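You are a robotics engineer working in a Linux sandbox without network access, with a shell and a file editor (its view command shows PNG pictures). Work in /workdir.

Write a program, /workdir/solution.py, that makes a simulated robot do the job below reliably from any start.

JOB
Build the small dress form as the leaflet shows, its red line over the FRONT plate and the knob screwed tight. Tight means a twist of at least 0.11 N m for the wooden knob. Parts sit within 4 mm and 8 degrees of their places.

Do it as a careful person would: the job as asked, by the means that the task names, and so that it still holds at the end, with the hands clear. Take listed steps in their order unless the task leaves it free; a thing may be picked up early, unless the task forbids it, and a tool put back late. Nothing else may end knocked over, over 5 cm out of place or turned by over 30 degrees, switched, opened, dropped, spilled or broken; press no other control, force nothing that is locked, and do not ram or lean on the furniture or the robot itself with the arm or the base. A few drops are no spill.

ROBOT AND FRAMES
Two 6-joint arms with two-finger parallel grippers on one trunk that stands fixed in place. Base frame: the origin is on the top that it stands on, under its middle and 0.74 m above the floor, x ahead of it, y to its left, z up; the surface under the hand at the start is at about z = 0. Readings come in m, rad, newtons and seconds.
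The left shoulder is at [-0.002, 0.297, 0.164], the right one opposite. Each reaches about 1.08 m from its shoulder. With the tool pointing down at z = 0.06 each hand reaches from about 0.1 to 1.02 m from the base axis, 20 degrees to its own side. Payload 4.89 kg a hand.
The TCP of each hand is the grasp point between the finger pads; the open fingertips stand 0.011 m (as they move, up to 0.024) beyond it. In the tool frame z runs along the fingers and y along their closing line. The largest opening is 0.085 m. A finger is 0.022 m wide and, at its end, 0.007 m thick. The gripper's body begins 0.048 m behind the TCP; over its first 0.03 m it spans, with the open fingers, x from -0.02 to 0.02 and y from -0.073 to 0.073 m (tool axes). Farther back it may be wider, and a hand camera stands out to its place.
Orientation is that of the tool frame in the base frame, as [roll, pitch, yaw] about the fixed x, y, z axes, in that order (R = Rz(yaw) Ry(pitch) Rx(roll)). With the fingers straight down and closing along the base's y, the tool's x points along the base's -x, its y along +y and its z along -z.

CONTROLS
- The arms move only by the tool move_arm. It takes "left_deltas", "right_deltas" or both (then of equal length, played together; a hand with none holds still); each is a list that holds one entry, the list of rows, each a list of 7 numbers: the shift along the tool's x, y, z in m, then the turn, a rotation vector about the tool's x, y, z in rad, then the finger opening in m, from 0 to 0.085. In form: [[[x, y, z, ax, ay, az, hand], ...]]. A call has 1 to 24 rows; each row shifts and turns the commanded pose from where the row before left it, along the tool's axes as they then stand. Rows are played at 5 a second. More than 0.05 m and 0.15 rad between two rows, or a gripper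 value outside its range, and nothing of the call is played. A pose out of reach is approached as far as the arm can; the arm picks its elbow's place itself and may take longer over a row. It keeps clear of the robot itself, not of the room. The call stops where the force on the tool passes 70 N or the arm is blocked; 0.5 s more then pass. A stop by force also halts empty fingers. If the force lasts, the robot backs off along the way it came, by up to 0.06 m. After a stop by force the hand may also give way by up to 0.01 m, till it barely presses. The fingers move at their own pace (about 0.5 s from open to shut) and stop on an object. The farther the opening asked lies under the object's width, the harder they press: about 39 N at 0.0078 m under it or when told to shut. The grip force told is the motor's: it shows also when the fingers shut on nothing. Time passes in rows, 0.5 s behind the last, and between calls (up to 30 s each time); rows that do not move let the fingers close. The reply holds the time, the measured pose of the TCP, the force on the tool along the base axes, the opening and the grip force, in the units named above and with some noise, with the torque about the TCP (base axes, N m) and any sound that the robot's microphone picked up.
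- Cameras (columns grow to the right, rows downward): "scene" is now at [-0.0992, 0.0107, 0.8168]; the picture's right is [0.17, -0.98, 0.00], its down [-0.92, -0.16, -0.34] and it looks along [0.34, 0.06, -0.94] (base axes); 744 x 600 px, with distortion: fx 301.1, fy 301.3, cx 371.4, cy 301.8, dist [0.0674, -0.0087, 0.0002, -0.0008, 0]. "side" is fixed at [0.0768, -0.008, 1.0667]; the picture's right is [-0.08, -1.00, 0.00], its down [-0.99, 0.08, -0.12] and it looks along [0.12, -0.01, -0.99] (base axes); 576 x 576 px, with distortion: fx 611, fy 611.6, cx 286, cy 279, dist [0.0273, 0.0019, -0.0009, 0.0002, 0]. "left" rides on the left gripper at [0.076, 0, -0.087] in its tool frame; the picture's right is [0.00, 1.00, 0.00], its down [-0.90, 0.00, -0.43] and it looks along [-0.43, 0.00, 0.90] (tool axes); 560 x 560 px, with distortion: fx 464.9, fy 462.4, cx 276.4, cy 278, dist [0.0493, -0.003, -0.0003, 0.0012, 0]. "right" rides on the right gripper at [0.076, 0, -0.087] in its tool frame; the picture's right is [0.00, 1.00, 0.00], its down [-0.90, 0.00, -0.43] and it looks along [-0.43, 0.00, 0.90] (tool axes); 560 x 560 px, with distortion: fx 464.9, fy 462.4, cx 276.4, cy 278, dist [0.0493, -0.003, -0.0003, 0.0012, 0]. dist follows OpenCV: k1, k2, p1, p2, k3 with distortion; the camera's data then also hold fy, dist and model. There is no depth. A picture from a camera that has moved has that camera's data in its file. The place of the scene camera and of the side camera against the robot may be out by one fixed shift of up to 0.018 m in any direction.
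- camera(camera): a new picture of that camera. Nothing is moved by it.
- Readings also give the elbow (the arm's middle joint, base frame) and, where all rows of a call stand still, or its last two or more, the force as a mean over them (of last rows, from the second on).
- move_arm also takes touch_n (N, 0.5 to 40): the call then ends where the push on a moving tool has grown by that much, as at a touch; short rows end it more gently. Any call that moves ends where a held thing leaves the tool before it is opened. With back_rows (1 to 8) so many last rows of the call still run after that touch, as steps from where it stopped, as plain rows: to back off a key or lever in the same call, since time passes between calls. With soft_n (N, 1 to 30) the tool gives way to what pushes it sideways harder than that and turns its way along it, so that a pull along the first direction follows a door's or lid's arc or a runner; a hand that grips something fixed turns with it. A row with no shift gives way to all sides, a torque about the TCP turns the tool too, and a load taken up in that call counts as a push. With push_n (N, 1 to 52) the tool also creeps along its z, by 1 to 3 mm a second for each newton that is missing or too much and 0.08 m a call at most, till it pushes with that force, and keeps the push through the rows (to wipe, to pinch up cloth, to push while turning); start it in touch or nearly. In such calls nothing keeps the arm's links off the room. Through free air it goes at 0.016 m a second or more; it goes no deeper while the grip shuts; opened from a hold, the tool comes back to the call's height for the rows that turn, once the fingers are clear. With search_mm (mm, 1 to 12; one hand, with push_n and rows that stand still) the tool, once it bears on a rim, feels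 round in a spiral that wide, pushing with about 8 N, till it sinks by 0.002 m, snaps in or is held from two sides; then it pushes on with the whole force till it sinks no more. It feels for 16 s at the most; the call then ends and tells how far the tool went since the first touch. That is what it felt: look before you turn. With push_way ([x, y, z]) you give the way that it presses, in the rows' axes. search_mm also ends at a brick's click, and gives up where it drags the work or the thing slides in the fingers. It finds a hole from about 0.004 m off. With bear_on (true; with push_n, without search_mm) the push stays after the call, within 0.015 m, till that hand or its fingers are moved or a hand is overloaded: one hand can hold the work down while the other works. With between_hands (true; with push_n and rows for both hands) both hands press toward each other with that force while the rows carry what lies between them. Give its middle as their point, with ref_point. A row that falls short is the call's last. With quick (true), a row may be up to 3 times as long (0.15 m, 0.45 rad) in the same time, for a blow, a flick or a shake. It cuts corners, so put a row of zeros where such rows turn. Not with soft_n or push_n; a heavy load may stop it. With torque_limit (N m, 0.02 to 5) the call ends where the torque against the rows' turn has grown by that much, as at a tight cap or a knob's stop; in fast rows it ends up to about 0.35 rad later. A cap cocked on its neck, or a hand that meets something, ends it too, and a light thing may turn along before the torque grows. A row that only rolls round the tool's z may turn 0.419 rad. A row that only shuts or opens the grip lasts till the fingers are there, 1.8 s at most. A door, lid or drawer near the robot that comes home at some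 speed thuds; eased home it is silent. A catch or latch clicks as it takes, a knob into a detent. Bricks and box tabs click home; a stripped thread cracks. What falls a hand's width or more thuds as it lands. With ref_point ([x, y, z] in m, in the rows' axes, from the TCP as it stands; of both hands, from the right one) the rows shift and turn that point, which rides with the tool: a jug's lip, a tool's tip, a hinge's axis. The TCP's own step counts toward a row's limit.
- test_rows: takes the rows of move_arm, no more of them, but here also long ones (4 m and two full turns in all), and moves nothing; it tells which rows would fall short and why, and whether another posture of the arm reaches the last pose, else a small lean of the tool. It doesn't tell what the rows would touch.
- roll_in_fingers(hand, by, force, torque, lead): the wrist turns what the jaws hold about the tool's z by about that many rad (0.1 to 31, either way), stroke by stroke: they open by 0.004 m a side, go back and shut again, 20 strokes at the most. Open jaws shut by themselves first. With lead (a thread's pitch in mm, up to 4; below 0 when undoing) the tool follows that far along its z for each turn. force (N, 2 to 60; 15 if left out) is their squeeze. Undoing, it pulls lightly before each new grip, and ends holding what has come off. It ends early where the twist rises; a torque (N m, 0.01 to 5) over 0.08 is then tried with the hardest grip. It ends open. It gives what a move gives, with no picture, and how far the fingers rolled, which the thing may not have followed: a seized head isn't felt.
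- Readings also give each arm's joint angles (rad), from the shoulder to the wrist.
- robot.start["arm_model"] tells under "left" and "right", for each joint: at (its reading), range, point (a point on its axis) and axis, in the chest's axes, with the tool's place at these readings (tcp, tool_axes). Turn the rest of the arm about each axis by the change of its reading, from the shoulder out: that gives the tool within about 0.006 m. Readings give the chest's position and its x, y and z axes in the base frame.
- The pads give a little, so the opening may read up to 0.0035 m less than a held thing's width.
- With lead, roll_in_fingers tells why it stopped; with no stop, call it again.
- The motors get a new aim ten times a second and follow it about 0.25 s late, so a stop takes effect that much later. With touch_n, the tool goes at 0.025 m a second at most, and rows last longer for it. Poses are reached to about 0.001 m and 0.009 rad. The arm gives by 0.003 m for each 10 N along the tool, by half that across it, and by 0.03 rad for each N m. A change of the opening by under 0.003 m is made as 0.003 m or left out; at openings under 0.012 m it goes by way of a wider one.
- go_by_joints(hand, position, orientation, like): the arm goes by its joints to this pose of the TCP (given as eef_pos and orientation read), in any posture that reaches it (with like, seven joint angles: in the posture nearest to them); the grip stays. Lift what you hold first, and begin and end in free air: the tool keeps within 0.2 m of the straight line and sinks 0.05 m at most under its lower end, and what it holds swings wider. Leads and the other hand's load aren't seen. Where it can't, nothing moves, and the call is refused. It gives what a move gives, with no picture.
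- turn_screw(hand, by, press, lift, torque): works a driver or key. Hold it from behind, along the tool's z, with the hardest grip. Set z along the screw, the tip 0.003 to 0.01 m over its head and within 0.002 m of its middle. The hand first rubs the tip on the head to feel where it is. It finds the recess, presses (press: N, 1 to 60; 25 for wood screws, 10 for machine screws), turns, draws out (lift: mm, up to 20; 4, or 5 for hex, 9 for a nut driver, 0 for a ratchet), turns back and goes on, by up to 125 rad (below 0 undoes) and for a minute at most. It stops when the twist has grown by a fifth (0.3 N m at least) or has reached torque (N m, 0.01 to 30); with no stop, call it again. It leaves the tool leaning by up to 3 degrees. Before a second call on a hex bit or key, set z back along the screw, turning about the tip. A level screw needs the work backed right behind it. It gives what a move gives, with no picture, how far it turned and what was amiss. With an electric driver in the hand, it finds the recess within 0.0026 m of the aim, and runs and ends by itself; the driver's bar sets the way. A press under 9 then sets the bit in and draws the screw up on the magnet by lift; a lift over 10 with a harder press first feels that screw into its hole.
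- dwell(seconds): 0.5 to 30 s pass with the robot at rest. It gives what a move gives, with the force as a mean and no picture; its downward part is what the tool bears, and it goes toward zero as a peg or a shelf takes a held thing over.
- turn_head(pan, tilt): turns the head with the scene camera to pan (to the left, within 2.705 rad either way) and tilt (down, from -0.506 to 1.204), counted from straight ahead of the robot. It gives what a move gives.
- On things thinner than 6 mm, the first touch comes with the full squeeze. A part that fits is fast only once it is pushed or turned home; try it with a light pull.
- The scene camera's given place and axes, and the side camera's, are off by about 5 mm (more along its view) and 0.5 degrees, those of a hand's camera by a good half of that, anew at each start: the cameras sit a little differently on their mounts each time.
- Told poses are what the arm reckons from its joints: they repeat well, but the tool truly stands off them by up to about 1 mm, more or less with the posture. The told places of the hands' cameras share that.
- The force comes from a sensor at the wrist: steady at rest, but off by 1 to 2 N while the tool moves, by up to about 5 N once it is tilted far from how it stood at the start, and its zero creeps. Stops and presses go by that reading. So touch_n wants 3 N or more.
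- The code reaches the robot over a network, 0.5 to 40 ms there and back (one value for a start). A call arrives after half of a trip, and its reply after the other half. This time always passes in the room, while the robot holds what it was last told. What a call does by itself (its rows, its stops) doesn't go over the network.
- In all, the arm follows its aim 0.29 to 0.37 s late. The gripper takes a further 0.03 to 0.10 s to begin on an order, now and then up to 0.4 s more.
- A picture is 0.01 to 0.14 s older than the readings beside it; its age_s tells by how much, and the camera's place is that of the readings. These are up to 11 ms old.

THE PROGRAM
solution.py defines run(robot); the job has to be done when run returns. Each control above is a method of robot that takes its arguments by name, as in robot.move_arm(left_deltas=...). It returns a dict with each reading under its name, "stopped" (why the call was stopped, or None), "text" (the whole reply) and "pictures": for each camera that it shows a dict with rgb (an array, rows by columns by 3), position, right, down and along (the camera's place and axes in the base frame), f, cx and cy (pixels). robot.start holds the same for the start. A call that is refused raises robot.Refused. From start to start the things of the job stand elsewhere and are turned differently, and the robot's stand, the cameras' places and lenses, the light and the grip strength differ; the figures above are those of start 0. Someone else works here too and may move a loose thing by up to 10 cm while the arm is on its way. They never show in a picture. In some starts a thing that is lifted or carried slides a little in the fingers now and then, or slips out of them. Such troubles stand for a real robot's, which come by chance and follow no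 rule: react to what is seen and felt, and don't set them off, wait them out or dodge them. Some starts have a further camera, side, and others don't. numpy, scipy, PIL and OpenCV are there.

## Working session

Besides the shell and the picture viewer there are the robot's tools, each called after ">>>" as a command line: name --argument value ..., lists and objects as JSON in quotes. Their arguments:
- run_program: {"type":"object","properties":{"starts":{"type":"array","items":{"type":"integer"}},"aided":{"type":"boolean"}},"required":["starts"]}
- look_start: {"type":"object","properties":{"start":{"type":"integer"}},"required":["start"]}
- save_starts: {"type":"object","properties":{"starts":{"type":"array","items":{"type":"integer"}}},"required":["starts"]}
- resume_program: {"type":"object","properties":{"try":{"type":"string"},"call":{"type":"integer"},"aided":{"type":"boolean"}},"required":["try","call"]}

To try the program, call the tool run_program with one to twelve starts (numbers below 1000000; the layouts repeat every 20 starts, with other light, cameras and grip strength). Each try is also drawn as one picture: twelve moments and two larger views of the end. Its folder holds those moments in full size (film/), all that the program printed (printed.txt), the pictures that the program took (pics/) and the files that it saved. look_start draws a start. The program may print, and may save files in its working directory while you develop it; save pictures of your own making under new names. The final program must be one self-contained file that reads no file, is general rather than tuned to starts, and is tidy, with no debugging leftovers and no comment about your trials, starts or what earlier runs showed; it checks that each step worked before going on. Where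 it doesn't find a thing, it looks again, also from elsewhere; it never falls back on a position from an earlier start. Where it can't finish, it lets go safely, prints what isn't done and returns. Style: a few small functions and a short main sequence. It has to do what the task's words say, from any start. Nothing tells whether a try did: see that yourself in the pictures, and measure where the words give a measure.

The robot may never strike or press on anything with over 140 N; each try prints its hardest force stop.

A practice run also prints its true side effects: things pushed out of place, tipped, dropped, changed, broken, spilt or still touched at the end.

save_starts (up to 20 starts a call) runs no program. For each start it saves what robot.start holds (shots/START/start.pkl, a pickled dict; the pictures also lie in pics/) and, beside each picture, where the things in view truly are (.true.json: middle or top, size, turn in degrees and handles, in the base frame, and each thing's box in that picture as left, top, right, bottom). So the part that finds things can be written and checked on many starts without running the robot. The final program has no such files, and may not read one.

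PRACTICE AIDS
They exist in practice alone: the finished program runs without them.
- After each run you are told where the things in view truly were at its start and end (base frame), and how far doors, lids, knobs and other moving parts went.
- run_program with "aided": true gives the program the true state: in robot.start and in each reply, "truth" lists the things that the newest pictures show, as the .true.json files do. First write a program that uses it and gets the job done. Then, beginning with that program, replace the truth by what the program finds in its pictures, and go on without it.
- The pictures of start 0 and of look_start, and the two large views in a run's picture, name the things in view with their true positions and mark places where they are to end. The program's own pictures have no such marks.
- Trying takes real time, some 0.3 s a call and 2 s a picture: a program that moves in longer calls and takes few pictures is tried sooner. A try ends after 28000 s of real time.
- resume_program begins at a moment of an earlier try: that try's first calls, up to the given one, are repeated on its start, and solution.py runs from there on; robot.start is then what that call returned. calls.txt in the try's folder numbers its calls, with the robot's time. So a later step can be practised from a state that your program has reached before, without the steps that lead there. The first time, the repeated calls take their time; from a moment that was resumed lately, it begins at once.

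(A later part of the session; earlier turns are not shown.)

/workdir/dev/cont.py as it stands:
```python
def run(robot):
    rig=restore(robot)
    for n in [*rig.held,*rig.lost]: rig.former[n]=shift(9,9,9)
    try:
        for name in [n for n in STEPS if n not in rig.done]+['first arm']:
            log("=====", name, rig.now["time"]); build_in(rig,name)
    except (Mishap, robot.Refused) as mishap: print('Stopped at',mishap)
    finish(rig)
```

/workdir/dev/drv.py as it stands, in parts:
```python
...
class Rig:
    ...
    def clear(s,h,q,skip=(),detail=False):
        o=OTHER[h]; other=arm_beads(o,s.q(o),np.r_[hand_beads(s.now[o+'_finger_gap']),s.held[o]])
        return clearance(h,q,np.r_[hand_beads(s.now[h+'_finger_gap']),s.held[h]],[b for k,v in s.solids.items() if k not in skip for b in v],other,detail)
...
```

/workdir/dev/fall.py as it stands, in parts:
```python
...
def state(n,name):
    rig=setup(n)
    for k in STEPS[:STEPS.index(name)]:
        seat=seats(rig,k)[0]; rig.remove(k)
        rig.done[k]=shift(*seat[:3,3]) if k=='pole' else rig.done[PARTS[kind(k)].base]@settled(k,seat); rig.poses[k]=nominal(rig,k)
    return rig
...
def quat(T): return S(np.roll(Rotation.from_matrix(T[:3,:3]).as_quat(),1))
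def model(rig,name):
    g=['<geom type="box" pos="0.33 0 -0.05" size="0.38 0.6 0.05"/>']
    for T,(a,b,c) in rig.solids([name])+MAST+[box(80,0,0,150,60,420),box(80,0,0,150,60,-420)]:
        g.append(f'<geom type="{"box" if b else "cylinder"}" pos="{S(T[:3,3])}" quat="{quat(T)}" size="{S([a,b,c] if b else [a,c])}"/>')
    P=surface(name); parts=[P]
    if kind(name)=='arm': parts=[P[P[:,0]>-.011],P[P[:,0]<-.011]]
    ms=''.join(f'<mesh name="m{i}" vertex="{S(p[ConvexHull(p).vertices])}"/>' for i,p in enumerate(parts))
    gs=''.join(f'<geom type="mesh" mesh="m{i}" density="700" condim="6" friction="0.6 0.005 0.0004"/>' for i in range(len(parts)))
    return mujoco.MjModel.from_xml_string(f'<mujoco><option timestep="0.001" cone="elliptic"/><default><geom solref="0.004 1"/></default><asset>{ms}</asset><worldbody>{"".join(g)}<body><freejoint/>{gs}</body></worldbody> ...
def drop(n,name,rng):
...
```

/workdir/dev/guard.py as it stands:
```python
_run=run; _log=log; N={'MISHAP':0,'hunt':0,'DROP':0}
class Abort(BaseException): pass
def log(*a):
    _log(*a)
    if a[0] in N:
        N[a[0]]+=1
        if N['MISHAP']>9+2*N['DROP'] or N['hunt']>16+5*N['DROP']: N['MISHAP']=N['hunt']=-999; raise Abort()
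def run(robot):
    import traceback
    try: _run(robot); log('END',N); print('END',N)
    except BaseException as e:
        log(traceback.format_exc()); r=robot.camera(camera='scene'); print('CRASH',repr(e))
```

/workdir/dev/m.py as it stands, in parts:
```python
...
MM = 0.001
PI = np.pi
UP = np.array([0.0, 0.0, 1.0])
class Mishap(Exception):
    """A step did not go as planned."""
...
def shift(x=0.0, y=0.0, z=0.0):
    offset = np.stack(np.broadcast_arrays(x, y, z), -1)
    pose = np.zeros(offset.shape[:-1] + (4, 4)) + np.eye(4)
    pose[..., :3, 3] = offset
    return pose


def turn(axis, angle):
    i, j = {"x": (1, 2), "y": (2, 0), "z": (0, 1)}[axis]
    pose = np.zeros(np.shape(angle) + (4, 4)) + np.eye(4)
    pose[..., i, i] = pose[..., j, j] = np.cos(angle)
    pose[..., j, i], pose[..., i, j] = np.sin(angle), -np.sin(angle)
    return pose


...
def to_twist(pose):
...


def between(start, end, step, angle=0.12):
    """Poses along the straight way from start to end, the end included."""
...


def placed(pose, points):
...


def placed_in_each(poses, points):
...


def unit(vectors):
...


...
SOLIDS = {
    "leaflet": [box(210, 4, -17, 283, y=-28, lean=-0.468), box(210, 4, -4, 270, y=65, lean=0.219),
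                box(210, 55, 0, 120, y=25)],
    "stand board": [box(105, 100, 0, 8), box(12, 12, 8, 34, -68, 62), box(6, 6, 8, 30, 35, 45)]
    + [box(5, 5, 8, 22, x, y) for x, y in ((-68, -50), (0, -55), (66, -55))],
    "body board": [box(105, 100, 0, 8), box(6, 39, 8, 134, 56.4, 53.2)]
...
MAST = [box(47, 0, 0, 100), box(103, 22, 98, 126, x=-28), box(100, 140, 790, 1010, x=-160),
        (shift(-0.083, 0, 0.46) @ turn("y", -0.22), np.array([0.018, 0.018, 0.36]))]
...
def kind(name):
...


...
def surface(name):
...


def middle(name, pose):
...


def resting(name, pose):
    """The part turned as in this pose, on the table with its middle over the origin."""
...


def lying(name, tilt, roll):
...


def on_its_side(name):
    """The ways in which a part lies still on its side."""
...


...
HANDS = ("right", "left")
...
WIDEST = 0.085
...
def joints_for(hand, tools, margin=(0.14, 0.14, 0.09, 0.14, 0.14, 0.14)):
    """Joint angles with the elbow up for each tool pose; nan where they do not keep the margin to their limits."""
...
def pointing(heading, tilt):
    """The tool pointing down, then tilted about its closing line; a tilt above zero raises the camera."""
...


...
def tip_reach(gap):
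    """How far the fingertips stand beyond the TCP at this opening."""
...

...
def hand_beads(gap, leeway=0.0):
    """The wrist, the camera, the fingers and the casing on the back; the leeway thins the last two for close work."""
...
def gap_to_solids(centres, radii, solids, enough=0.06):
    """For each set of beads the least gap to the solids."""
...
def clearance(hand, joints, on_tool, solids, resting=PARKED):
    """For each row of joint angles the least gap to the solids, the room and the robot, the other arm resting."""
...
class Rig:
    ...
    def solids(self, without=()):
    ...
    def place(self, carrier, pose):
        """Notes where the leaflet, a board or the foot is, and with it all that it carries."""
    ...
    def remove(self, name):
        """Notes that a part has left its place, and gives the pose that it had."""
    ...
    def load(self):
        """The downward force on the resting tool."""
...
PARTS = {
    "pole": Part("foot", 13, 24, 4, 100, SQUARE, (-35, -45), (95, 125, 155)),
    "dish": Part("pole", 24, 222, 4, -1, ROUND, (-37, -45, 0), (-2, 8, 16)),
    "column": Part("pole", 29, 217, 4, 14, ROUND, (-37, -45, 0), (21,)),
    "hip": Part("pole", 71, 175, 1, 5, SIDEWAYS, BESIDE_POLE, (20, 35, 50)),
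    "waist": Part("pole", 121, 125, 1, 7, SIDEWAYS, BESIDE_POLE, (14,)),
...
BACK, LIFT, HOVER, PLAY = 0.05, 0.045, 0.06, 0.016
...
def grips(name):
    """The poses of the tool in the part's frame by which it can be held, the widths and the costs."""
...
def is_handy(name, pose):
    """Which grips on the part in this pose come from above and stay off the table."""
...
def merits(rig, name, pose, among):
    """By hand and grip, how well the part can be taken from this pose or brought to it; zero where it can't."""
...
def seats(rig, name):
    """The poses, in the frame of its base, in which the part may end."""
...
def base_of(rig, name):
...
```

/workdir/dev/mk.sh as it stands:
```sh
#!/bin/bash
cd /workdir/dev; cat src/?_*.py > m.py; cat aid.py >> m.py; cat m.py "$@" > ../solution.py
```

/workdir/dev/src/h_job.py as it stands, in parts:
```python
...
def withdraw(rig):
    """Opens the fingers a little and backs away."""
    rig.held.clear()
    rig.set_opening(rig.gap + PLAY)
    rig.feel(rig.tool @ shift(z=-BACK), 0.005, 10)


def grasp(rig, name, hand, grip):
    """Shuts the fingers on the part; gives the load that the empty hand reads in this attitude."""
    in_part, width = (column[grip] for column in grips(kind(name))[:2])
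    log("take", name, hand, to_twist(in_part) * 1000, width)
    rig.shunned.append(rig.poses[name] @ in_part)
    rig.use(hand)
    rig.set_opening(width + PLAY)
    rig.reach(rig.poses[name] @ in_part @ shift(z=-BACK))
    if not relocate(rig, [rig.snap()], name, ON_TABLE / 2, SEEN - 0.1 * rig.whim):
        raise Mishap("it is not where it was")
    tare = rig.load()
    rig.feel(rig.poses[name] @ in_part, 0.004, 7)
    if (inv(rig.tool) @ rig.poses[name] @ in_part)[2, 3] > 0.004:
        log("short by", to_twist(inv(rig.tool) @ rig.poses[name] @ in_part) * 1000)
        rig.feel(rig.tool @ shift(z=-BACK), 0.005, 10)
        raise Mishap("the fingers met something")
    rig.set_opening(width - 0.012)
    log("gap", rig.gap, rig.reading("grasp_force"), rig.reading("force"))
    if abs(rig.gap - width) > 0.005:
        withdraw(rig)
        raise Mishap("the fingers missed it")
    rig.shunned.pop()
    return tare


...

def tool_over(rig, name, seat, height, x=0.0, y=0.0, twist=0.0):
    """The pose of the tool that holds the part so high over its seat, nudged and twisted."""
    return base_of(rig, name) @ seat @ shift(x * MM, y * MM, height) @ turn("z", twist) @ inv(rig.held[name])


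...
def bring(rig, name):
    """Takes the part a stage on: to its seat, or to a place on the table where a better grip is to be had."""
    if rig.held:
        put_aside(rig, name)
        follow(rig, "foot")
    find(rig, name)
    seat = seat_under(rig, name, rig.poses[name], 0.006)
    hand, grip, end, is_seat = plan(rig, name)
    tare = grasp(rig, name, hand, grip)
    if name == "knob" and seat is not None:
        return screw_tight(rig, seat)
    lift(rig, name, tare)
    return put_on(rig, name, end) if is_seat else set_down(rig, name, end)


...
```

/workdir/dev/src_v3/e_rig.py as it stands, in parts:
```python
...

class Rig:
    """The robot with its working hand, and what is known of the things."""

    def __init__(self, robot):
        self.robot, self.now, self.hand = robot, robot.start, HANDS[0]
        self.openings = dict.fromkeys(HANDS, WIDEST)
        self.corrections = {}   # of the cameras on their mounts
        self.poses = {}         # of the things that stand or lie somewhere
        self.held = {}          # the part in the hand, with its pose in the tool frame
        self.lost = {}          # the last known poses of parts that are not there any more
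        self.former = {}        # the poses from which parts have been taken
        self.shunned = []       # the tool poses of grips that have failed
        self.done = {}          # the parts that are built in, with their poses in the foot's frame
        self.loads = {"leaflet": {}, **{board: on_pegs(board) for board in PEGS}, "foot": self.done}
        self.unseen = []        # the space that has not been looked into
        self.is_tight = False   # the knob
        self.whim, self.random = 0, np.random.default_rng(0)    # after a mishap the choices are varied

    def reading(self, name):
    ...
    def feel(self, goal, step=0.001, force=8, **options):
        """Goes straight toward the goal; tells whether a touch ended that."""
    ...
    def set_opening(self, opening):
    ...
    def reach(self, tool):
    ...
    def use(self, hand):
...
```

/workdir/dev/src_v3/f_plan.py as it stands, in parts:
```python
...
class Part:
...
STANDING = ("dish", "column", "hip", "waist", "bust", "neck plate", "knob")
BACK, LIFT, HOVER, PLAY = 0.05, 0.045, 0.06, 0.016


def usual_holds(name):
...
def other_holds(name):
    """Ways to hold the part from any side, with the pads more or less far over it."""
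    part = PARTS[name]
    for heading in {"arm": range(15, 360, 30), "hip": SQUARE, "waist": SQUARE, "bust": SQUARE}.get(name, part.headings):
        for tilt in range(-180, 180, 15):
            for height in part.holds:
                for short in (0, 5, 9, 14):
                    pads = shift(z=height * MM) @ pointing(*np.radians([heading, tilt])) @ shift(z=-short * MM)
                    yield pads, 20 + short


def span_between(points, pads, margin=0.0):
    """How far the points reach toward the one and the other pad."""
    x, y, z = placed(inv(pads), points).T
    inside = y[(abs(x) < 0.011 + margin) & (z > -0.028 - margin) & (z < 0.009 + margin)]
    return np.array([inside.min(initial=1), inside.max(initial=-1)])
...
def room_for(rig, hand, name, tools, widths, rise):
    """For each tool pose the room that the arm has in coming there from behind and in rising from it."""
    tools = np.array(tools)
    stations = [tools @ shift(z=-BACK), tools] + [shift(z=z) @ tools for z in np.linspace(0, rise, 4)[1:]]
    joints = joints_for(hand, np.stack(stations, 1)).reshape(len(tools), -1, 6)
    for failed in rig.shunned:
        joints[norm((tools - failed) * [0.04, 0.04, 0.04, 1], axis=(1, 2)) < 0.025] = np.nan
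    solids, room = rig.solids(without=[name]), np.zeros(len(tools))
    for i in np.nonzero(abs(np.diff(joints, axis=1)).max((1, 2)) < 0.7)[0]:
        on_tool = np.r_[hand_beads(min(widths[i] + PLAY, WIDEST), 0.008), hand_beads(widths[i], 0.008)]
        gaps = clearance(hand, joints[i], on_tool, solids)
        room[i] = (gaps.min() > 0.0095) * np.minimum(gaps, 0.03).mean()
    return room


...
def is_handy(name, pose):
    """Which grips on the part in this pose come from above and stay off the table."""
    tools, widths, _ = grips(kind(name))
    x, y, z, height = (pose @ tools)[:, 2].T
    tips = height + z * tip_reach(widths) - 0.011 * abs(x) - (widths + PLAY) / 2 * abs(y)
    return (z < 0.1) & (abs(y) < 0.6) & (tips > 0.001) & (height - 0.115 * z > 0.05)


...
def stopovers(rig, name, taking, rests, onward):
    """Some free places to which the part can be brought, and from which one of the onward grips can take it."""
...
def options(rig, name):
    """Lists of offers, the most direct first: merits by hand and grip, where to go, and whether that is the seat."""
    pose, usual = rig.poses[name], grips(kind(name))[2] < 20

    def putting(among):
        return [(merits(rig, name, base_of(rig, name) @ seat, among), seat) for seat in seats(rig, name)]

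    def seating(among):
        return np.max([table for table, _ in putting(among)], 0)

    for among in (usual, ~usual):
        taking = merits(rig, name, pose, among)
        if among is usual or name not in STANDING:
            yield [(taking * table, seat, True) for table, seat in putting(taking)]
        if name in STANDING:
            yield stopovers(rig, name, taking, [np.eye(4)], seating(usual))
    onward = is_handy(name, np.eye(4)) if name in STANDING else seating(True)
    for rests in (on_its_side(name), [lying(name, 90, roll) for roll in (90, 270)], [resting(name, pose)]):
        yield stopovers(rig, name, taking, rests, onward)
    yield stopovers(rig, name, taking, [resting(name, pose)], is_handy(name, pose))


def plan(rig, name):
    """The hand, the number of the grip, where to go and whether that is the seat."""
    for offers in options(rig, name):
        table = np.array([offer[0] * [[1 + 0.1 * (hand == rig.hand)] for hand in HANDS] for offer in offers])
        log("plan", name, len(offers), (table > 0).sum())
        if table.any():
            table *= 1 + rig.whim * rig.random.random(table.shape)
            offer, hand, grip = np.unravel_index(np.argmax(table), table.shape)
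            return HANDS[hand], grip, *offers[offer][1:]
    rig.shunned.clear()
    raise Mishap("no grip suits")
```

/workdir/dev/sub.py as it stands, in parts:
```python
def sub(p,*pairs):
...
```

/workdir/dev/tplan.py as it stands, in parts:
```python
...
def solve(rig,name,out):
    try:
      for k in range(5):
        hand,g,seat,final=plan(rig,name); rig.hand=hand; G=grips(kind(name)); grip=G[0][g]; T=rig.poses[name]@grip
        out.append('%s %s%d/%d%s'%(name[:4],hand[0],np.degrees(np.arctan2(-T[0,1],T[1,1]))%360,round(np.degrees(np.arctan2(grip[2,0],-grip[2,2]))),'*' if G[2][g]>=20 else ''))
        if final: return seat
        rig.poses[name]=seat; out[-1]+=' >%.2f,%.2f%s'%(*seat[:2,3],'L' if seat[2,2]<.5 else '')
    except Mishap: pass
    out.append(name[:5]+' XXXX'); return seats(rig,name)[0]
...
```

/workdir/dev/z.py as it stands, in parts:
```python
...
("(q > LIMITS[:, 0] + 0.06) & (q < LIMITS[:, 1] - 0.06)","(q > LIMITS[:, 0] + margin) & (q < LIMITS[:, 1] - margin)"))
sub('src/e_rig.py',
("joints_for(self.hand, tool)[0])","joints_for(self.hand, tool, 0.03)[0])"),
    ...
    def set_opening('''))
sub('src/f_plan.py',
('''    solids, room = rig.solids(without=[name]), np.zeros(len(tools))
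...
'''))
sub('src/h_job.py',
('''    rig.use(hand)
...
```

```bash
cd /workdir/dev; cat > t37.py <<'E'
from fall import *
F=pickle.load(open('falls.pkl','rb'))
for i in map(int,sys.argv[1:]):
    n,name,pose=F[i]; rig=state(n,name); rig.remove(name); rig.poses[name]=pose
    tools,widths,costs=grips(kind(name)); print(i,n,name,'foot',to_twist(rig.poses['foot']).round(2))
    t=time.time()
    for seat in seats(rig,name):
        tab=merits(rig,name,base_of(rig,name)@seat,True); ok=tab.any(0)
        print(' seat',seat[0,3],ok.sum(),sorted({(int(round(np.degrees(np.arctan2(-T[1,2],-T[0,2])))),int(round(np.degrees(np.arccos(-T[2,2]))))) for T in tools[ok]}))
        print('   rests',[(r,int((ok&is_handy(name,lying(name,90,r))).sum())) for r in range(0,360,15) if (ok&is_handy(name,lying(name,90,r))).any()])
    print(' stable',[r for r in range(0,360,15) if any(np.allclose(lying(name,90,r),x) for x in on_its_side(name))],'now up',pose[2,:3].round(2),time.time()-t)
E
python t37.py 19 28 29 38 88 8 18 9| cut -c1-700
```

```text
19 7 second arm foot [ 0.17  0.01  0.    0.    0.   -1.33]
 seat -0.0584 77 [(-165, 0), (-45, 60), (-45, 75), (-45, 90), (-15, 0), (-15, 15), (-15, 30), (-15, 45), (-15, 60), (15, 0), (15, 15), (15, 30), (15, 45), (15, 60), (45, 60), (45, 75), (165, 0)]
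   rests [(15, 2), (30, 6), (45, 32), (60, 38), (75, 60), (90, 54), (105, 67), (120, 35), (135, 30), (150, 13), (165, 7)]
 stable [0, 15, 165, 180, 195, 210, 225, 240, 255, 270, 285, 300, 315, 330, 345] now up [-0.96 -0.26  0.03] 7.707211494445801
28 17 first arm foot [ 0.17 -0.01  0.    0.    0.   -1.33]
 seat 0.0584 75 [(-165, 0), (-45, 60), (-15, 0), (-15, 15), (-15, 30), (-15, 45), (-15, 60), (15, 0), (15, 15), (15, 30), (15, 45), (15, 60), (15, 75), (45, 60), (165, 0)]
   rests [(30, 1), (45, 33), (60, 39), (75, 65), (90, 64), (105, 70), (120, 32), (135, 26), (150, 6)]
 seat -0.0584 84 [(-165, 0), (-45, 60), (-45, 75), (-45, 90), (-15, 0), (-15, 15), (-15, 30), (-15, 45), (-15, 60), (15, 0), (15, 15), (15, 30), (15, 45), (15, 60), (45, 60), (45, 75), (165, 0)]
   rests [(15, 4), (30, 10), (45, 36), (60, 42), (75, 67), (90, 57), (105, 70), (120, 38), (135, 32), (150, 13), (165, 7)]
 stable [0, 15, 165, 180, 195, 210, 225, 240, 255, 270, 285, 300, 315, 330, 345] now up [-0.97 -0.26  0.03] 16.298198699951172
29 15 second arm foot [ 0.14  0.02  0.    0.    0.   -1.4 ]
 seat -0.0584 70 [(-165, 0), (-45, 60), (-45, 75), (-15, 0), (-15, 15), (-15, 30), (-15, 45), (-15, 60), (15, 0), (15, 15), (15, 30), (15, 45), (15, 60), (45, 60), (45, 75), (165, 0)]
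   rests [(15, 2), (30, 5), (45, 31), (60, 37), (75, 56), (90, 51), (105, 61), (120, 29), (135, 25), (150, 10), (165, 4)]
 stable [0, 15, 165, 180, 195, 210, 225, 240, 255, 270, 285, 300, 315, 330, 345] now up [-0.91  0.41 -0.09] 7.484638690948486
38 7 first arm foot [ 0.17  0.01  0.    0.    0.   -1.33]
 seat 0.0584 89 [(-165, 0), (-45, 60), (-15, 0), (-15, 15), (-15, 30), (-15, 45), (-15, 60), (-15, 75), (15, 0), (15, 15), (15, 30), (15, 45), (15, 60), (15, 75), (45, 60), (165, 0)]
   rests [(30, 1), (45, 41), (60, 47), (75, 79), (90, 78), (105, 84), (120, 38), (135, 32), (150, 6)]
 seat -0.0584 77 [(-165, 0), (-45, 60), (-45, 75), (-45, 90), (-15, 0), (-15, 15), (-15, 30), (-15, 45), (-15, 60), (15, 0), (15, 15), (15, 30), (15, 45), (15, 60), (45, 60), (45, 75), (165, 0)]
   rests [(15, 2), (30, 6), (45, 32), (60, 38), (75, 60), (90, 54), (105, 67), (120, 35), (135, 30), (150, 13), (165, 7)]
 stable [0, 15, 165, 180, 195, 210, 225, 240, 255, 270, 285, 300, 315, 330, 345] now up [-0.97  0.26  0.03] 15.524033784866333
88 11 first arm foot [ 0.14  0.03  0.    0.    0.   -1.54]
 seat 0.0584 87 [(-165, 0), (-45, 60), (-45, 75), (-15, 0), (-15, 15), (-15, 30), (-15, 45), (-15, 60), (15, 0), (15, 15), (15, 30), (15, 45), (15, 60), (15, 75), (15, 90), (45, 60), (45, 75), (165, 0)]
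   rests [(15, 4), (30, 10), (45, 41), (60, 46), (75, 78), (90, 68), (105, 73), (120, 37), (135, 31), (150, 5), (165, 2)]
 seat -0.0584 65 [(-165, 0), (-45, 60), (-45, 75), (-45, 90), (-15, 0), (-15, 15), (-15, 30), (-15, 45), (-15, 60), (-15, 75), (15, 0), (15, 15), (15, 30), (15, 45), (45, 60), (165, 0)]
   rests [(30, 3), (45, 17), (60, 23), (75, 50), (90, 47), (105, 58), (120, 38), (135, 33), (150, 11), (165, 5)]
 stable [0, 15, 165, 180, 195, 210, 225, 240, 255, 270, 285, 300, 315, 330, 345] now up [-0.97 -0.26  0.03] 16.84724712371826
8 9 first arm foot [ 0.16 -0.02  0.    0.    0.   -1.43]
 seat 0.0584 71 [(-165, 0), (-45, 60), (-15, 0), (-15, 15), (-15, 30), (-15, 45), (15, 15), (15, 30), (15, 45), (15, 60), (15, 75), (45, 60), (165, 0)]
   rests [(30, 6), (45, 42), (60, 47), (75, 67), (90, 61), (105, 62), (120, 21), (135, 15), (150, 1)]
 seat -0.0584 95 [(-165, 0), (-45, 60), (-45, 75), (-45, 90), (-15, 0), (-15, 15), (-15, 30), (-15, 45), (-15, 60), (-15, 75), (-15, 90), (15, 0), (15, 15), (15, 30), (15, 45), (15, 60), (45, 60), (45, 75), (165, 0)]
   rests [(15, 4), (30, 10), (45, 36), (60, 42), (75, 78), (90, 68), (105, 81), (120, 49), (135, 43), (150, 13), (165, 7)]
 stable [0, 15, 165, 180, 195, 210, 225, 240, 255, 270, 285, 300, 315, 330, 345] now up [ 0.12 -0.38  0.92] 15.666463613510132
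18 12 first arm foot [ 0.16 -0.04  0.    0.    0.   -1.5 ]
 seat 0.0584 50 [(-165, 0), (-15, 0), (-15, 15), (-15, 30), (-15, 45), (15, 15), (15, 30), (15, 45), (15, 60), (45, 60), (45, 75), (165, 0)]
   rests [(15, 2), (30, 8), (45, 24), (60, 27), (75, 47), (90, 39), (105, 39), (120, 20), (135, 14)]
 seat -0.0584 92 [(-165, 0), (-45, 60), (-45, 75), (-15, 0), (-15, 15), (-15, 30), (-15, 45), (-15, 60), (-15, 75), (-15, 90), (15, 0), (15, 15), (15, 30), (15, 45), (15, 60), (45, 60), (45, 75), (165, 0)]
   rests [(15, 2), (30, 7), (45, 33), (60, 39), (75, 79), (90, 72), (105, 81), (120, 49), (135, 43), (150, 9), (165, 3)]
 stable [0, 15, 165, 180, 195, 210, 225, 240, 255, 270, 285, 300, 315, 330, 345] now up [0.26 0.96 0.03] 15.94198751449585
9 13 second arm foot [ 0.15 -0.01  0.   -0.   -0.   -2.06]
 seat -0.0584 80 [(-165, 0), (-45, 60), (-15, 0), (-15, 15), (-15, 30), (-15, 45), (-15, 60), (15, 0), (15, 15), (15, 30), (15, 45), (15, 60), (15, 75), (45, 60), (165, 0)]
   rests [(30, 6), (45, 40), (60, 46), (75, 74), (90, 68), (105, 70), (120, 30), (135, 24), (150, 2)]
 stable [0, 15, 165, 180, 195, 210, 225, 240, 255, 270, 285, 300, 315, 330, 345] now up [ 0.21  0.97 -0.11] 7.764768123626709
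```

```bash
cd /workdir/dev; cat > t38.py <<'E'
from fall import *
from multiprocessing import Pool
F=pickle.load(open('falls.pkl','rb'))
_other=m.other_holds
def axial(name):
    if name in ('pole','arm'): return
    R=norm(surface(name)[:,:2],axis=1).max()/MM; h=surface(name)[:,2].max()/2
    for heading in range(0,360,15):
        for short in {0,int(R*.35),int(R*.6)}:
            yield shift(z=h)@turn('z',np.radians(heading))@turn('x',PI/2)@shift(z=-short*MM),30+short
def both(name): yield from _other(name); yield from axial(name)
def feas(rig,name,pose,margin,play,backout):
    tools,widths,_=m.grips(kind(name)); m.PLAY=play; h=m.is_handy(name,pose); sol=rig.solids([name]); n=0
    for hand in HANDS:
        for j in np.nonzero(h)[0]:
            T=pose@tools[j]; st=[T@shift(z=-BACK),T]+([shift(z=z)@T for z in (.015,.03,.045)] if not backout else [shift(z=.006)@T@shift(z=-z) for z in (.015,.03,.05)])
            q=joints_for(hand,st)
            if np.isnan(q).any(): continue
            lee=round(margin-.0015+.001*(margin<.009),4)
            ot=np.r_[hand_beads(min(widths[j]+play,WIDEST),lee),hand_beads(widths[j],lee)]
            if clearance(hand,q,ot,sol).min()>margin: return 1
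    return 0
def job(i):
    n,name,pose=F[i]
    if pose[2,3]<-.2: return None
    rig=state(n,name); rig.remove(name); rig.poses[name]=pose
    for k,(mg,pl,bo) in enumerate([(.0095,.016,0),(.0095,.009,0),(.004,.009,0),(.004,.009,1)]):
        if feas(rig,name,pose,mg,pl,bo): return k
    return 9
if __name__=='__main__':
    for ax in (0,1):
        if ax: m.other_holds=both; m.grips.cache_clear()
        for k in PARTS: m.grips(k)
        I=range(400) if not ax else [i for i,r in zip(I,R) if r]
        R=Pool(2).map(job,I,4)
        print('axial',ax,{k:[i for i,r in zip(I,R) if r==k] if k else sum(r==0 for r in R) for k in (0,1,2,3,9)},flush=True)
E
timeout 560 python t38.py
```

```text
axial 0 {0: 345, 1: [74, 149, 340], 2: [100, 117, 259, 314, 354], 3: [16, 146, 333], 9: [4, 6, 21, 22, 23, 33, 44, 85, 86, 92, 94, 97, 113, 142, 143, 147, 150, 164, 174, 193, 194, 199, 203, 223, 233, 243, 335, 363, 372, 373, 381, 389, 390]}
axial 1 {0: 9, 1: [149, 340], 2: [100, 117, 164, 259, 314, 354], 3: [16, 146, 333], 9: [4, 6, 21, 22, 23, 33, 85, 86, 92, 94, 97, 113, 142, 147, 150, 174, 193, 194, 199, 363, 373, 381, 389, 390]}
```

```bash
cd /workdir/dev; cp -r src src_v4; python - <<'E'
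from sub import sub
sub('src/f_plan.py',('''                    yield pads, 20 + short

''','''                    yield pads, 20 + short
    for heading in range(0, 360, 15) if name in STANDING else ():
        for short in (0, 0.35, 0.6):
            between_ends = shift(*middle(name, np.eye(4))) @ turn("z", np.radians(heading)) @ turn("x", PI / 2)
            yield between_ends @ shift(z=-short * abs(surface(name)[:, 0]).max()), 30 + 10 * short

'''),
('''    onward = is_handy(name, np.eye(4)) if name in STANDING else seating(True)
    for rests in (on_its_side(name), [lying(name, 90, roll) for roll in (90, 270)], [resting(name, pose)]):
        yield stopovers(rig, name, taking, rests, onward)
    yield stopovers(rig, name, taking, [resting(name, pose)], is_handy(name, pose))
''','''    onward, sides = is_handy(name, np.eye(4)) if name in STANDING else seating(True), on_its_side(name)
    for rests in (sides, [lying(name, 90, roll) for roll in (90, 270)], [resting(name, pose)]):
        yield stopovers(rig, name, taking, rests, onward)
    before = [handy for handy in (is_handy(name, rest) for rest in sides) if (onward * handy).any()]
    yield stopovers(rig, name, taking, sides, np.any(before, 0))
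    yield stopovers(rig, name, taking, [resting(name, pose)], is_handy(name, pose))
'''),
('''    """The hand, the number of the grip, where to go and whether that is the seat."""''','''    """The hand, the number of the grip, where to go and whether that is the seat; None if no grip suits."""'''),
('''    rig.shunned.clear()
    raise Mishap("no grip suits")
''','''    rig.shunned.clear()
    return None


def ways_out(rig, name):
    """Shifts along the table that take the part to a more open place, and how much more open that is."""
    pose, solids = rig.poses[name], rig.solids(without=[name]) + MAST
    points, over = placed(pose, surface(name))[::5], middle(name, pose) + np.linspace(0.02, 0.2, 7)[:, None] * UP
    for angle, length in rig.random.uniform([0, 0.02], [2 * PI, 0.08], (150, 2)):
        way = length * np.array([np.cos(angle), np.sin(angle), 0])
        gaps = gap_to_solids(points + np.linspace(0 * way, way, 9)[:, None] + 0.004 * UP, 0 * points[:, 0], solids)
        before, after = gap_to_solids(np.r_[over, over + way][:, None], np.zeros(1), solids, 0.1).reshape(2, -1).mean(1)
        if gaps.min() > min(gaps[0], 0) - 0.002 and (over[0] + way)[0] > min(over[0, 0], 0.06):
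            yield way, after - before


def plan_push(rig, name):
    """The hand and the poses between which its shut fingers push the part out of a tight place."""
    pose, solids, fingers = rig.poses[name], rig.solids(without=[name]), hand_beads(0.0, 0.008)
    own, tips = [(pose @ place, size) for place, size in SOLIDS[kind(name)]], hand_beads(0.0)
    length = np.ptp(surface(name)[:, 2])
    for way, _ in sorted(ways_out(rig, name), key=lambda item: -item[1]):
        for along, high, heading, tilt, roll in rig.random.uniform([-0.4, 0, 0, 0, 0], [0.4, 0.01, 7, 1, 7], (40, 5)):
            point = middle(name, pose) + along * (length > 0.1) * length * pose[:3, 2] + (high - 0.005) * UP
            on_part = shift(*point) @ pointing(heading, tilt) @ turn("z", roll) @ shift(z=-tip_reach(0.0))
            behind = shift(*-np.outer(unit(way), np.arange(0, 0.08, 0.003))) @ on_part
            free = np.argmax(gap_to_solids(placed_in_each(behind, tips[:, :3]), tips[:, 3], own) > 0.003)
            start, end = behind[free], shift(*way + 0.005 * unit(way)) @ behind[free]
            path = np.array([start @ shift(z=-BACK), *between(start @ shift(z=-0.02), start, 0.02),
                             *between(start, end, 0.015), end @ shift(z=-BACK)])
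            for hand in HANDS if free else ():
                joints = joints_for(hand, path)
                if abs(np.diff(joints, axis=0)).max() < 0.7 and clearance(hand, joints, fingers, solids).min() > 0.0095:
                    return hand, start, end
    raise Mishap("the fingers can neither grip nor push it")
'''))
E
./mk.sh guard.py; sed -i 's/hand,g,seat,final=plan(rig,name); rig.hand=hand;/p=plan(rig,name)\n        if p is None: raise Mishap()\n        hand,g,seat,final=p; rig.hand=hand;/' tplan.py
cat > t39.py <<'E'
from fall import *
import fall
from multiprocessing import Pool
F=pickle.load(open('falls.pkl','rb'))
def simpush(rig,name,start,end):
    xml={}
    class X:
        class MjModel:
            from_xml_string=staticmethod(lambda s:s)
    fall.mujoco=X; s=model(rig,name); fall.mujoco=mujoco
    s=s.replace('</worldbody>',f'<body mocap="true"><geom type="box" size="0.011 0.007 0.02" pos="0 0 {tip_reach(0.)-.02}" friction="0.8"/></body></worldbody>')
    M=mujoco.MjModel.from_xml_string(s); D=mujoco.MjData(M); T=rig.poses[name]
    D.qpos[:]=np.r_[T[:3,3],np.array(quat(T).split(),float)]; D.mocap_quat[0]=np.array(quat(start).split(),float)
    n=int(norm((end-start)[:3,3])/.025*1000)
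    for k in range(n): D.mocap_pos[0]=start[:3,3]+(end-start)[:3,3]*k/n; mujoco.mj_step(M,D)
    D.mocap_pos[0]=[0,0,5]; mujoco.mj_step(M,D,2000)
    T=shift(*D.qpos[:3]); T[:3,:3]=Rotation.from_quat(np.roll(D.qpos[3:],-1)).as_matrix(); return T
def job(i):
    n,name,pose=F[i]; rig=state(n,name); rig.remove(name); rig.poses[name]=pose; out=[i,name,(middle(name,pose)*1000).round()]
    for k in range(4):
        if merits(rig,name,rig.poses[name],True).any(): return out+['OK']
        t=time.time()
        try: hand,a,b=plan_push(rig,name)
        except Mishap: return out+['STUCK',len(list(ways_out(rig,name))),'%.0fs'%(time.time()-t)]
        rig.poses[name]=simpush(rig,name,a,b); out+=['%.0fs'%(time.time()-t),((b-a)[:2,3]*1000).round(),(middle(name,rig.poses[name])*1000).round()]
    return out+['MANY']
if __name__=='__main__':
    for r in Pool(2).imap(job,eval(sys.argv[1])): print(*r,flush=True)
E
timeout 570 python t39.py "[149,340,100,117,164,259,314,354,16,146,333,4, 6, 21, 22, 23, 33, 85, 86, 92, 94, 97, 113, 142, 147, 150, 174, 193, 194, 199, 363, 373, 381, 389, 390]"
```

```text
149 second arm [ 157. -113.    9.] 1s [-78. -22.] [  99. -128.    9.] OK
340 pole [-9. 89.  5.] 1s [84. -1.] [-8. 79.  5.] 1s [80. -4.] [-6. 68.  5.] 1s [61. 19.] [-4. 81.  8.] OK
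100 pole [  3. 282.  12.] 0s [ 20. -20.] [ -1. 277.  11.] OK
117 knob [88. 21. 13.] 12s [ 10. -23.] [93. -0. 13.] 10s [ -8. -27.] [ 88. -20.  13.] 11s [12. 28.] [86. -2. 13.] STUCK 61 17s
164 waist [ 20. -77.  24.] 5s [ 43. -19.] [ 42. -69.  22.] OK
259 second arm [ 171. -322.   17.] 15s [-50.   5.] [ 166. -319.   17.] 11s [-35.  -6.] [ 166. -319.   17.] 9s [-62.   3.] [ 143. -310.   17.] 14s [ 44. -23.] [ 154. -352.   11.] MANY
314 waist [ 127. -165.   34.] 5s [-45. -66.] [  99. -196.   30.] OK
354 waist [ 58. -50.  14.] 5s [41. 26.] [ 90. -45.  14.] OK
16 neck plate [97. 17.  5.] 10s [-20. -18.] [89.  3.  5.] STUCK 48 15s
146 neck plate [105.  24.  15.] 9s [50. 33.] [147.  63.   5.] OK
333 hip [ 27. -85.  29.] 2s [ 43. -19.] [ 61. -82.  29.] 2s [25. -8.] [ 79. -80.  29.] 1s [ -9. -38.] [ 80. -65.  28.] OK
4 waist [ 124. -279.   30.] 2s [-30. -68.] [ 129. -337.   23.] STUCK 97 16s
6 neck plate [60. 17.  5.] STUCK 32 11s
21 dish [73. 18. 11.] 6s [ 13. -42.] [ 78. -22.   7.] STUCK 43 12s
22 column [29. 61. 14.] 3s [29. -7.] [50. 71. 14.] OK
23 hip [ 63. -81.  25.] 4s [29. -7.] [ 70. -83.  25.] 2s [ 56. -17.] [100. -98.  27.] OK
33 hip [ 66. -55.  28.] 10s [32.  6.] [ 81. -51.  28.] 4s [-16. -34.] [ 73. -66.  28.] 2s [-13. -26.] [ 61. -81.  28.] OK
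85 bust [ 73. -51.  34.] 7s [25.  7.] [ 81. -43.  29.] OK
86 neck plate [ 74. -14.   5.] 15s [ 3. 28.] [67.  4.  5.] STUCK 55 17s
92 column [62. 21. 14.] 10s [ 24. -56.] [ 70. -31.  14.] 11s [ 7. 28.] [68. -8. 14.] 8s [ -5. -31.] [ 64. -36.  14.] STUCK 36 10s
94 waist [ 99. -41.  22.] 12s [-40. -19.] [ 90. -52.  22.] 10s [-33. -22.] [ 78. -64.  22.] OK
97 knob [66. 11. 13.] 15s [  9. -38.] [ 63. -20.  13.] 10s [ 8. 25.] [63. -5. 13.] STUCK 53 16s
113 hip [179. -82.  31.] 1s [63. 26.] [220. -75.  25.] OK
142 column [ 85. 316.  22.] 10s [-21.  23.] [ 91. 313.  22.] OK
147 knob [96. 31. 27.] STUCK 60 17s
150 pole [ 72. 106.   5.] 1s [ 83. -11.] [83. 93.  5.] OK
174 waist [ 126. -278.   30.] 13s [ -5. -25.] [ 124. -285.   30.] 2s [-30. -63.] [ 119. -278.   31.] 3s [-39. -64.] [  55. -317.   30.] STUCK 45 9s
193 hip [81. 18. 28.] 2s [-12.  48.] [86. 62. 28.] OK
194 waist [ 66. -27.  14.] 12s [30. 30.] [ 87. -12.  14.] 10s [ 5. 44.] [88. 27. 14.] 8s [  1. -33.] [86. -2. 14.] 7s [ 15. -23.] [ 99. -18.  14.] MANY
199 second arm [ 77. -80.   9.] 1s [ 26. -12.] [ 77. -80.   9.] 2s [50. -7.] [121. -87.   9.] 1s [-45.   6.] [119. -79.   9.] 1s [-54.  -6.] [ 76. -71.   9.] MANY
363 hip [ 49. -88.  25.] 1s [ 31. -11.] [ 70. -95.  25.] OK
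373 hip [ 74. -60.  30.] 6s [25.  7.] [ 88. -60.  30.] 4s [-29. -19.] [ 65. -81.  33.] OK
381 dish [113. -18.  21.] 7s [-36. -32.] [ 93. -52.  16.] OK
389 second arm [56.  9.  9.] STUCK 14 4s
390 pole [165. 398.  10.] 0s [-15.  48.] [156. 399.  10.] 1s [-14.  36.] [149. 399.  10.] 1s [-7. 35.] [151. 400.  10.] 1s [45. 29.] [196. 394.  10.] MANY
```

```bash
cd /workdir/dev; python - <<'E'
from sub import sub
sub('src/e_rig.py',('''        self.is_tight = False   # the knob
''','''        self.is_tight = False   # the knob
        self.margin = 0.0       # that the arm is to keep in gripping
'''))
sub('src/f_plan.py',('''BACK, LIFT, HOVER, PLAY = 0.05, 0.045, 0.06, 0.016
''','''BACK, LIFT, HOVER, PLAY = 0.05, 0.045, 0.06, 0.016
WIDE, NARROW = 0.0095, 0.0045           # margins of the arm; the fingers come closer
'''),
('''        on_tool = np.r_[hand_beads(min(widths[i] + PLAY, WIDEST), 0.008), hand_beads(widths[i], 0.008)]
        gaps = clearance(hand, joints[i], on_tool, solids)
        room[i] = (gaps.min() > 0.0095) * np.minimum(gaps, 0.03).mean()
''','''        fingers = [hand_beads(gap, rig.margin - 0.0015) for gap in (widths[i], min(widths[i] + PLAY, WIDEST))]
        gaps = clearance(hand, joints[i], np.concatenate(fingers), solids)
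        room[i] = (gaps.min() > rig.margin) * np.minimum(gaps, 0.03).mean()
'''),
('''    for offers in options(rig, name):
        table = np.array([offer[0] * [[1 + 0.1 * (hand == rig.hand)] for hand in HANDS] for offer in offers])
        log("plan", name, len(offers), (table > 0).sum())
        if table.any():
            table *= 1 + rig.whim * rig.random.random(table.shape)
            offer, hand, grip = np.unravel_index(np.argmax(table), table.shape)
            return HANDS[hand], grip, *offers[offer][1:]
''','''    for rig.margin in (WIDE, NARROW):
        for offers in options(rig, name):
            table = np.array([offer[0] * [[1 + 0.1 * (hand == rig.hand)] for hand in HANDS] for offer in offers])
            log("plan", name, len(offers), (table > 0).sum())
            if table.any():
                table *= 1 + rig.whim * rig.random.random(table.shape)
                offer, hand, grip = np.unravel_index(np.argmax(table), table.shape)
                return HANDS[hand], grip, *offers[offer][1:]
'''))
s=open('src/f_plan.py').read(); s=s[:s.index('def ways_out')]+'''def ways_out(rig, name):
    """Clear shifts of the part along the table, first those that take it to the most open places."""
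    pose, solids, ways = rig.poses[name], rig.solids(without=[name]) + MAST, []
    points, over = placed(pose, surface(name))[::5], middle(name, pose) + np.linspace(0.02, 0.2, 7)[:, None] * UP
    for angle, length in rig.random.uniform([0, 0.025], [2 * PI, 0.08], (150, 2)):
        way = length * np.array([np.cos(angle), np.sin(angle), 0])
        gaps = gap_to_solids(points + np.linspace(0 * way, way, 9)[:, None] + 0.004 * UP, 0 * points[:, 0], solids)
        if gaps.min() > min(gaps[0], 0) - 0.002 and (way[0] > 0 or over[0, 0] + way[0] > 0.06):
            ways.append(way)
    return sorted(ways, key=lambda way: -gap_to_solids((over + way)[:, None], np.zeros(1), solids, 0.1).mean())


def strokes(rig, name, way):
    """Some pairs of tool poses between which the shut fingers, leaning this way and that, shift the part so."""
    pose, fingers = rig.poses[name], hand_beads(0.0)
    own, span = [(pose @ place, size) for place, size in SOLIDS[kind(name)]], np.ptp(surface(name)[:, 2])
    for along, high, heading, tilt, roll in rig.random.random((60, 5)):
        point = middle(name, pose) + (along - 0.5) * (span > 0.1) * span * pose[:3, 2] + (high - 0.5) * 0.01 * UP
        tool = pointing(2 * PI * heading, 1.25 * tilt) @ turn("z", 2 * PI * roll) @ shift(z=-tip_reach(0.0))
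        tools = shift(*(point - np.arange(0, 0.08, 0.003)[:, None] * unit(way)).T) @ tool
        for start in tools[gap_to_solids(placed_in_each(tools, fingers[:, :3]), fingers[:, 3], own) > 0.003][:1]:
            yield start, shift(*way + 0.005 * unit(way)) @ start


def plan_push(rig, name):
    """The hand and the stroke by which a part can be pushed out of a tight place."""
    solids, fingers = rig.solids(without=[name]), hand_beads(0.0, NARROW - 0.0015)
    for way in ways_out(rig, name):
        for start, end in strokes(rig, name, way):
            path = [start @ shift(z=-BACK), start @ shift(z=-BACK / 2), start, *between(start, end, 0.015)]
            for hand in HANDS:
                joints = joints_for(hand, path + [end @ shift(z=-BACK)])
                if abs(np.diff(joints, axis=0)).max() < 0.7 and clearance(hand, joints, fingers, solids).min() > NARROW:
                    return hand, start, end
    raise Mishap("the fingers can neither grip nor push it")
'''
open('src/f_plan.py','w').write(s)
sub('src/h_job.py',('''def tool_over(''','''def push_free(rig, name):
    """Pushes a part that lies where it can't be gripped a little way along the table."""
    hand, start, end = plan_push(rig, name)
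    log("push", name, hand, to_twist(start) * 1000, (end - start)[:3, 3] * 1000)
    rig.use(hand)
    rig.set_opening(0)
    rig.reach(start @ shift(z=-BACK))
    if not rig.feel(start, 0.003, 5):
        rig.feel(end, 0.003, 5)
        rig.poses[name] = shift(*(rig.tool - start)[:2, 3]) @ rig.poses[name]
    rig.feel(rig.tool @ shift(z=-BACK), 0.005, 10)


def tool_over('''),
('''    hand, grip, end, is_seat = plan(rig, name)
''','''    if not (choice := plan(rig, name)):
        return push_free(rig, name)
    hand, grip, end, is_seat = choice
'''))
E
./mk.sh guard.py; sed -i 's/rig.poses\[name\]=pose; out=\[i,/rig.poses[name]=pose; rig.margin=NARROW; out=[i,/' t39.py
timeout 575 python t39.py "[149,340,100,117,164,259,314,354,16,146,333,4, 6, 21, 22, 23, 33, 85, 86, 92, 94, 97, 113, 142, 147, 150, 174, 193, 194, 199, 363, 373, 381, 389, 390]"
```

```text
149 second arm [ 157. -113.    9.] OK
340 pole [-9. 89.  5.] 0s [77.  7.] [-9. 91.  7.] OK
100 pole [  3. 282.  12.] OK
117 knob [88. 21. 13.] 14s [ 10. -42.] [79. -2. 13.] 14s [11. 39.] [82. 27. 13.] 17s [  6. -46.] [67. -4. 13.] STUCK 52 23s
164 waist [ 20. -77.  24.] 6s [ 49. -13.] [ 47. -64.  22.] OK
259 second arm [ 171. -322.   17.] 5s [ 45. -52.] [ 173. -338.    9.] 17s [-70. -19.] [ 140. -334.    9.] 13s [-49.  -2.] [ 101. -328.   14.] STUCK 59 13s
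314 waist [ 127. -165.   34.] 4s [-45. -66.] [ 105. -203.   30.] OK
354 waist [ 58. -50.  14.] 6s [30.  8.] [ 83. -48.  14.] OK
16 neck plate [97. 17.  5.] 14s [-24. -21.] [81. -3.  5.] STUCK 44 15s
146 neck plate [105.  24.  15.] 9s [-16.  37.] [91. 37.  5.] OK
333 hip [ 27. -85.  29.] 2s [ 45. -20.] [ 65. -91.  30.] 1s [30. -9.] [ 79. -92.  31.] 0s [-21. -31.] [  66. -105.   33.] OK
4 waist [ 124. -279.   30.] 3s [-30. -69.] [ 122. -333.   33.] STUCK 74 16s
6 neck plate [60. 17.  5.] STUCK 31 11s
21 dish [73. 18. 11.] 4s [ 31. -74.] [ 66. -40.   7.] OK
22 column [29. 61. 14.] 4s [33. -8.] [48. 75. 14.] OK
23 hip [ 63. -81.  25.] 5s [ 49. -13.] [ 84. -98.  25.] OK
33 hip [ 66. -55.  28.] 8s [ -6. -30.] [ 61. -77.  28.] OK
85 bust [ 73. -51.  34.] 8s [36.  7.] [ 82. -39.  32.] STUCK 32 13s
86 neck plate [ 74. -14.   5.] STUCK 48 17s
92 column [62. 21. 14.] 12s [ 27. -59.] [ 56. -25.  14.] STUCK 33 14s
94 waist [ 99. -41.  22.] 19s [-32. -15.] [ 91. -44.  22.] 2s [-32. -47.] [ 61. -73.  22.] OK
97 knob [66. 11. 13.] 15s [ 18. -54.] [ 54. -64.  13.] OK
113 hip [179. -82.  31.] 1s [65. 27.] [219. -77.  25.] OK
142 column [ 85. 316.  22.] 9s [ 4. 33.] [105. 297.  22.] OK
147 knob [96. 31. 27.] STUCK 66 23s
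150 pole [ 72. 106.   5.] 0s [ 83. -11.] [108.  81.   5.] OK
174 waist [ 126. -278.   30.] 2s [-45. -66.] [ 119. -288.   30.] 4s [-13. -66.] [ 132. -345.   26.] STUCK 78 22s
193 hip [81. 18. 28.] 1s [-10.  77.] [59. 88. 28.] OK
194 waist [ 66. -27.  14.] 13s [33. 32.] [84. -1. 14.] 8s [-4. 48.] [79. 45. 14.] OK
199 second arm [ 77. -80.   9.] 0s [ 30. -14.] [ 92. -87.   9.] 1s [31. -2.] [115. -90.   9.] 1s [-54.   5.] [102. -84.   9.] 2s [-40.   3.] [100. -68.   9.] MANY
363 hip [ 49. -88.  25.] 0s [ 30. -14.] [ 73. -95.  25.] OK
373 hip [ 74. -60.  30.] 8s [30.  8.] [ 89. -61.  30.] 4s [50. -4.] [129. -67.  30.] 0s [-37. -17.] [108. -68.  31.] 0s [-22. -21.] [ 82. -85.  33.] MANY
381 dish [113. -18.  21.] 5s [-13. -54.] [ 86. -52.  15.] OK
389 second arm [56.  9.  9.] STUCK 7 3s
390 pole [165. 398.  10.] 0s [-16.  51.] [150. 400.  10.] 0s [50. 44.] [206. 392.  10.] OK
```

```bash
cd /workdir/dev; python - <<'E'
from sub import sub
sub('src/e_rig.py',('''        self.margin = 0.0       # that the arm is to keep in gripping
''','''        self.margin = WIDE      # that the arm is to keep in gripping
'''),('''class Rig:
''','''WIDE, NARROW = 0.0095, 0.004
PLAY = {WIDE: 0.016, NARROW: 0.009}     # by margin: how much wider than a part the fingers open


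class Rig:
'''))
sub('src/f_plan.py',('''BACK, LIFT, HOVER, PLAY = 0.05, 0.045, 0.06, 0.016
WIDE, NARROW = 0.0095, 0.0045           # margins of the arm; the fingers come closer
''','''BACK, LIFT, HOVER = 0.05, 0.045, 0.06
'''),
('''        fingers = [hand_beads(gap, rig.margin - 0.0015) for gap in (widths[i], min(widths[i] + PLAY, WIDEST))]
        gaps = clearance(hand, joints[i], np.concatenate(fingers), solids)
''','''        openings = widths[i], min(widths[i] + PLAY[rig.margin], WIDEST)
        gaps = clearance(hand, joints[i], np.concatenate([hand_beads(g, 0.85 * rig.margin) for g in openings]), solids)
'''),
('(widths + PLAY) / 2','(widths + PLAY[WIDE]) / 2'),
('hand_beads(0.0, NARROW - 0.0015)','hand_beads(0.0, 0.85 * NARROW)'),
('''            ways.append(way)
    return sorted(ways, key=lambda way: -gap_to_solids((over + way)[:, None], np.zeros(1), solids, 0.1).mean())
''','''            ways.append((gaps[-1] + gap_to_solids((over + way)[:, None], np.zeros(1), solids, 0.1).mean(), way))
    return [way for _, way in sorted(ways, key=lambda item: -item[0])]
'''))
sub('src/h_job.py',('rig.gap + PLAY)','rig.gap + PLAY[rig.margin])'),('width + PLAY)','width + PLAY[rig.margin])'))
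E
./mk.sh guard.py; grep -n PLAY src/*
timeout 575 python t39.py "[149,340,100,117,164,259,314,354,16,146,333,4, 6, 21, 22, 23, 33, 85, 86, 92, 94, 97, 113, 142, 147, 150, 174, 193, 194, 199, 363, 373, 381, 389, 390]" | awk '{print $1,$2,$3,$(NF-2),$(NF-1),$NF,NF}' | grep -v ' OK'
```

```text
src/e_rig.py:5:PLAY = {WIDE: 0.016, NARROW: 0.009}     # by margin: how much wider than a part the fingers open
src/f_plan.py:95:        openings = widths[i], min(widths[i] + PLAY[rig.margin], WIDEST)
src/f_plan.py:110:    tips = height + z * tip_reach(widths) - 0.011 * abs(x) - (widths + PLAY[WIDE]) / 2 * abs(y)
src/h_job.py:14:    rig.set_opening(rig.gap + PLAY[rig.margin])
src/h_job.py:24:    rig.set_opening(width + PLAY[rig.margin])
4 waist [ STUCK 132 24s 31
6 neck plate STUCK 31 10s 9
85 bust [ STUCK 24 9s 16
86 neck plate STUCK 48 15s 10
92 column [62. STUCK 40 12s 16
142 column [ STUCK 84 20s 22
147 knob [96. STUCK 68 23s 15
389 second arm STUCK 7 3s 9
390 pole [165. 433. 9.] MANY 31
```

```bash
cd /workdir/dev; cat > fp.py <<'E'
_plan=plan; PUSH=[1]
def plan(rig,name):
    if PUSH: PUSH.pop(); return None
    return _plan(rig,name)
E
./mk.sh r.py cont.py fp.py guard.py
```

```text
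(no output)
```

>>> resume_program --try "025_start140" --call 484

```text
start 140: the program ran to its end; ended at 1745 s after 181 calls; force stops 0; side effects: none; picture: runs/027_start140/film.png
truly, at the start (base frame, m): iron foot middle [0.173, 0.028, 0.019], turned -86.0 degrees; square pole middle [0.181, 0.293, 0.131], turned -90.0 degrees; pin dish middle [0.164, 0.19, 0.021], turned -90.0 degrees; wooden column middle [0.069, 0.293, 0.029], turned -90.0 degrees; hip piece middle [0.139, -0.089, 0.033], turned -86.0 degrees; waist piece middle [0.141, -0.192, 0.022], turned -88.0 degrees; bust piece middle [0.28, -0.086, 0.046], turned -86.0 degrees; neck plate middle [0.064, 0.225, 0.013], turned -90.0 degrees; arm middle [0.223, -0.213, 0.083], turned -88.0 degrees; arm middle [0.274, -0.211, 0.083], turned -88.0 degrees; wooden knob middle [0.064, 0.159, 0.022], turned -90.0 degrees; dress form leaflet middle [0.394, 0.0, 0.133], turned -91.0 degrees; body parts board middle [0.19, -0.138, 0.067], turned -88.0 degrees; stand parts board middle [0.119, 0.225, 0.017], turned -90.0 degrees
truly, at the end (base frame, m): iron foot middle [0.173, 0.028, 0.019], turned -86.0 degrees; pin dish middle [0.173, 0.028, 0.044], turned -177.0 degrees; wooden column middle [0.173, 0.028, 0.063], turned 93.0 degrees; hip piece middle [0.174, 0.027, 0.109], turned -87.0 degrees; waist piece middle [0.172, 0.027, 0.148], turned -88.0 degrees; bust piece middle [0.169, 0.026, 0.2], turned -88.0 degrees; neck plate middle [0.172, 0.026, 0.243], turned 2.0 degrees; arm middle [0.171, 0.08, 0.159], turned 92.0 degrees; arm middle [0.174, -0.026, 0.159], turned -88.0 degrees; wooden knob middle [0.172, 0.026, 0.262], turned 37.0 degrees
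END {'MISHAP': 1, 'hunt': 3, 'DROP': 0}
```

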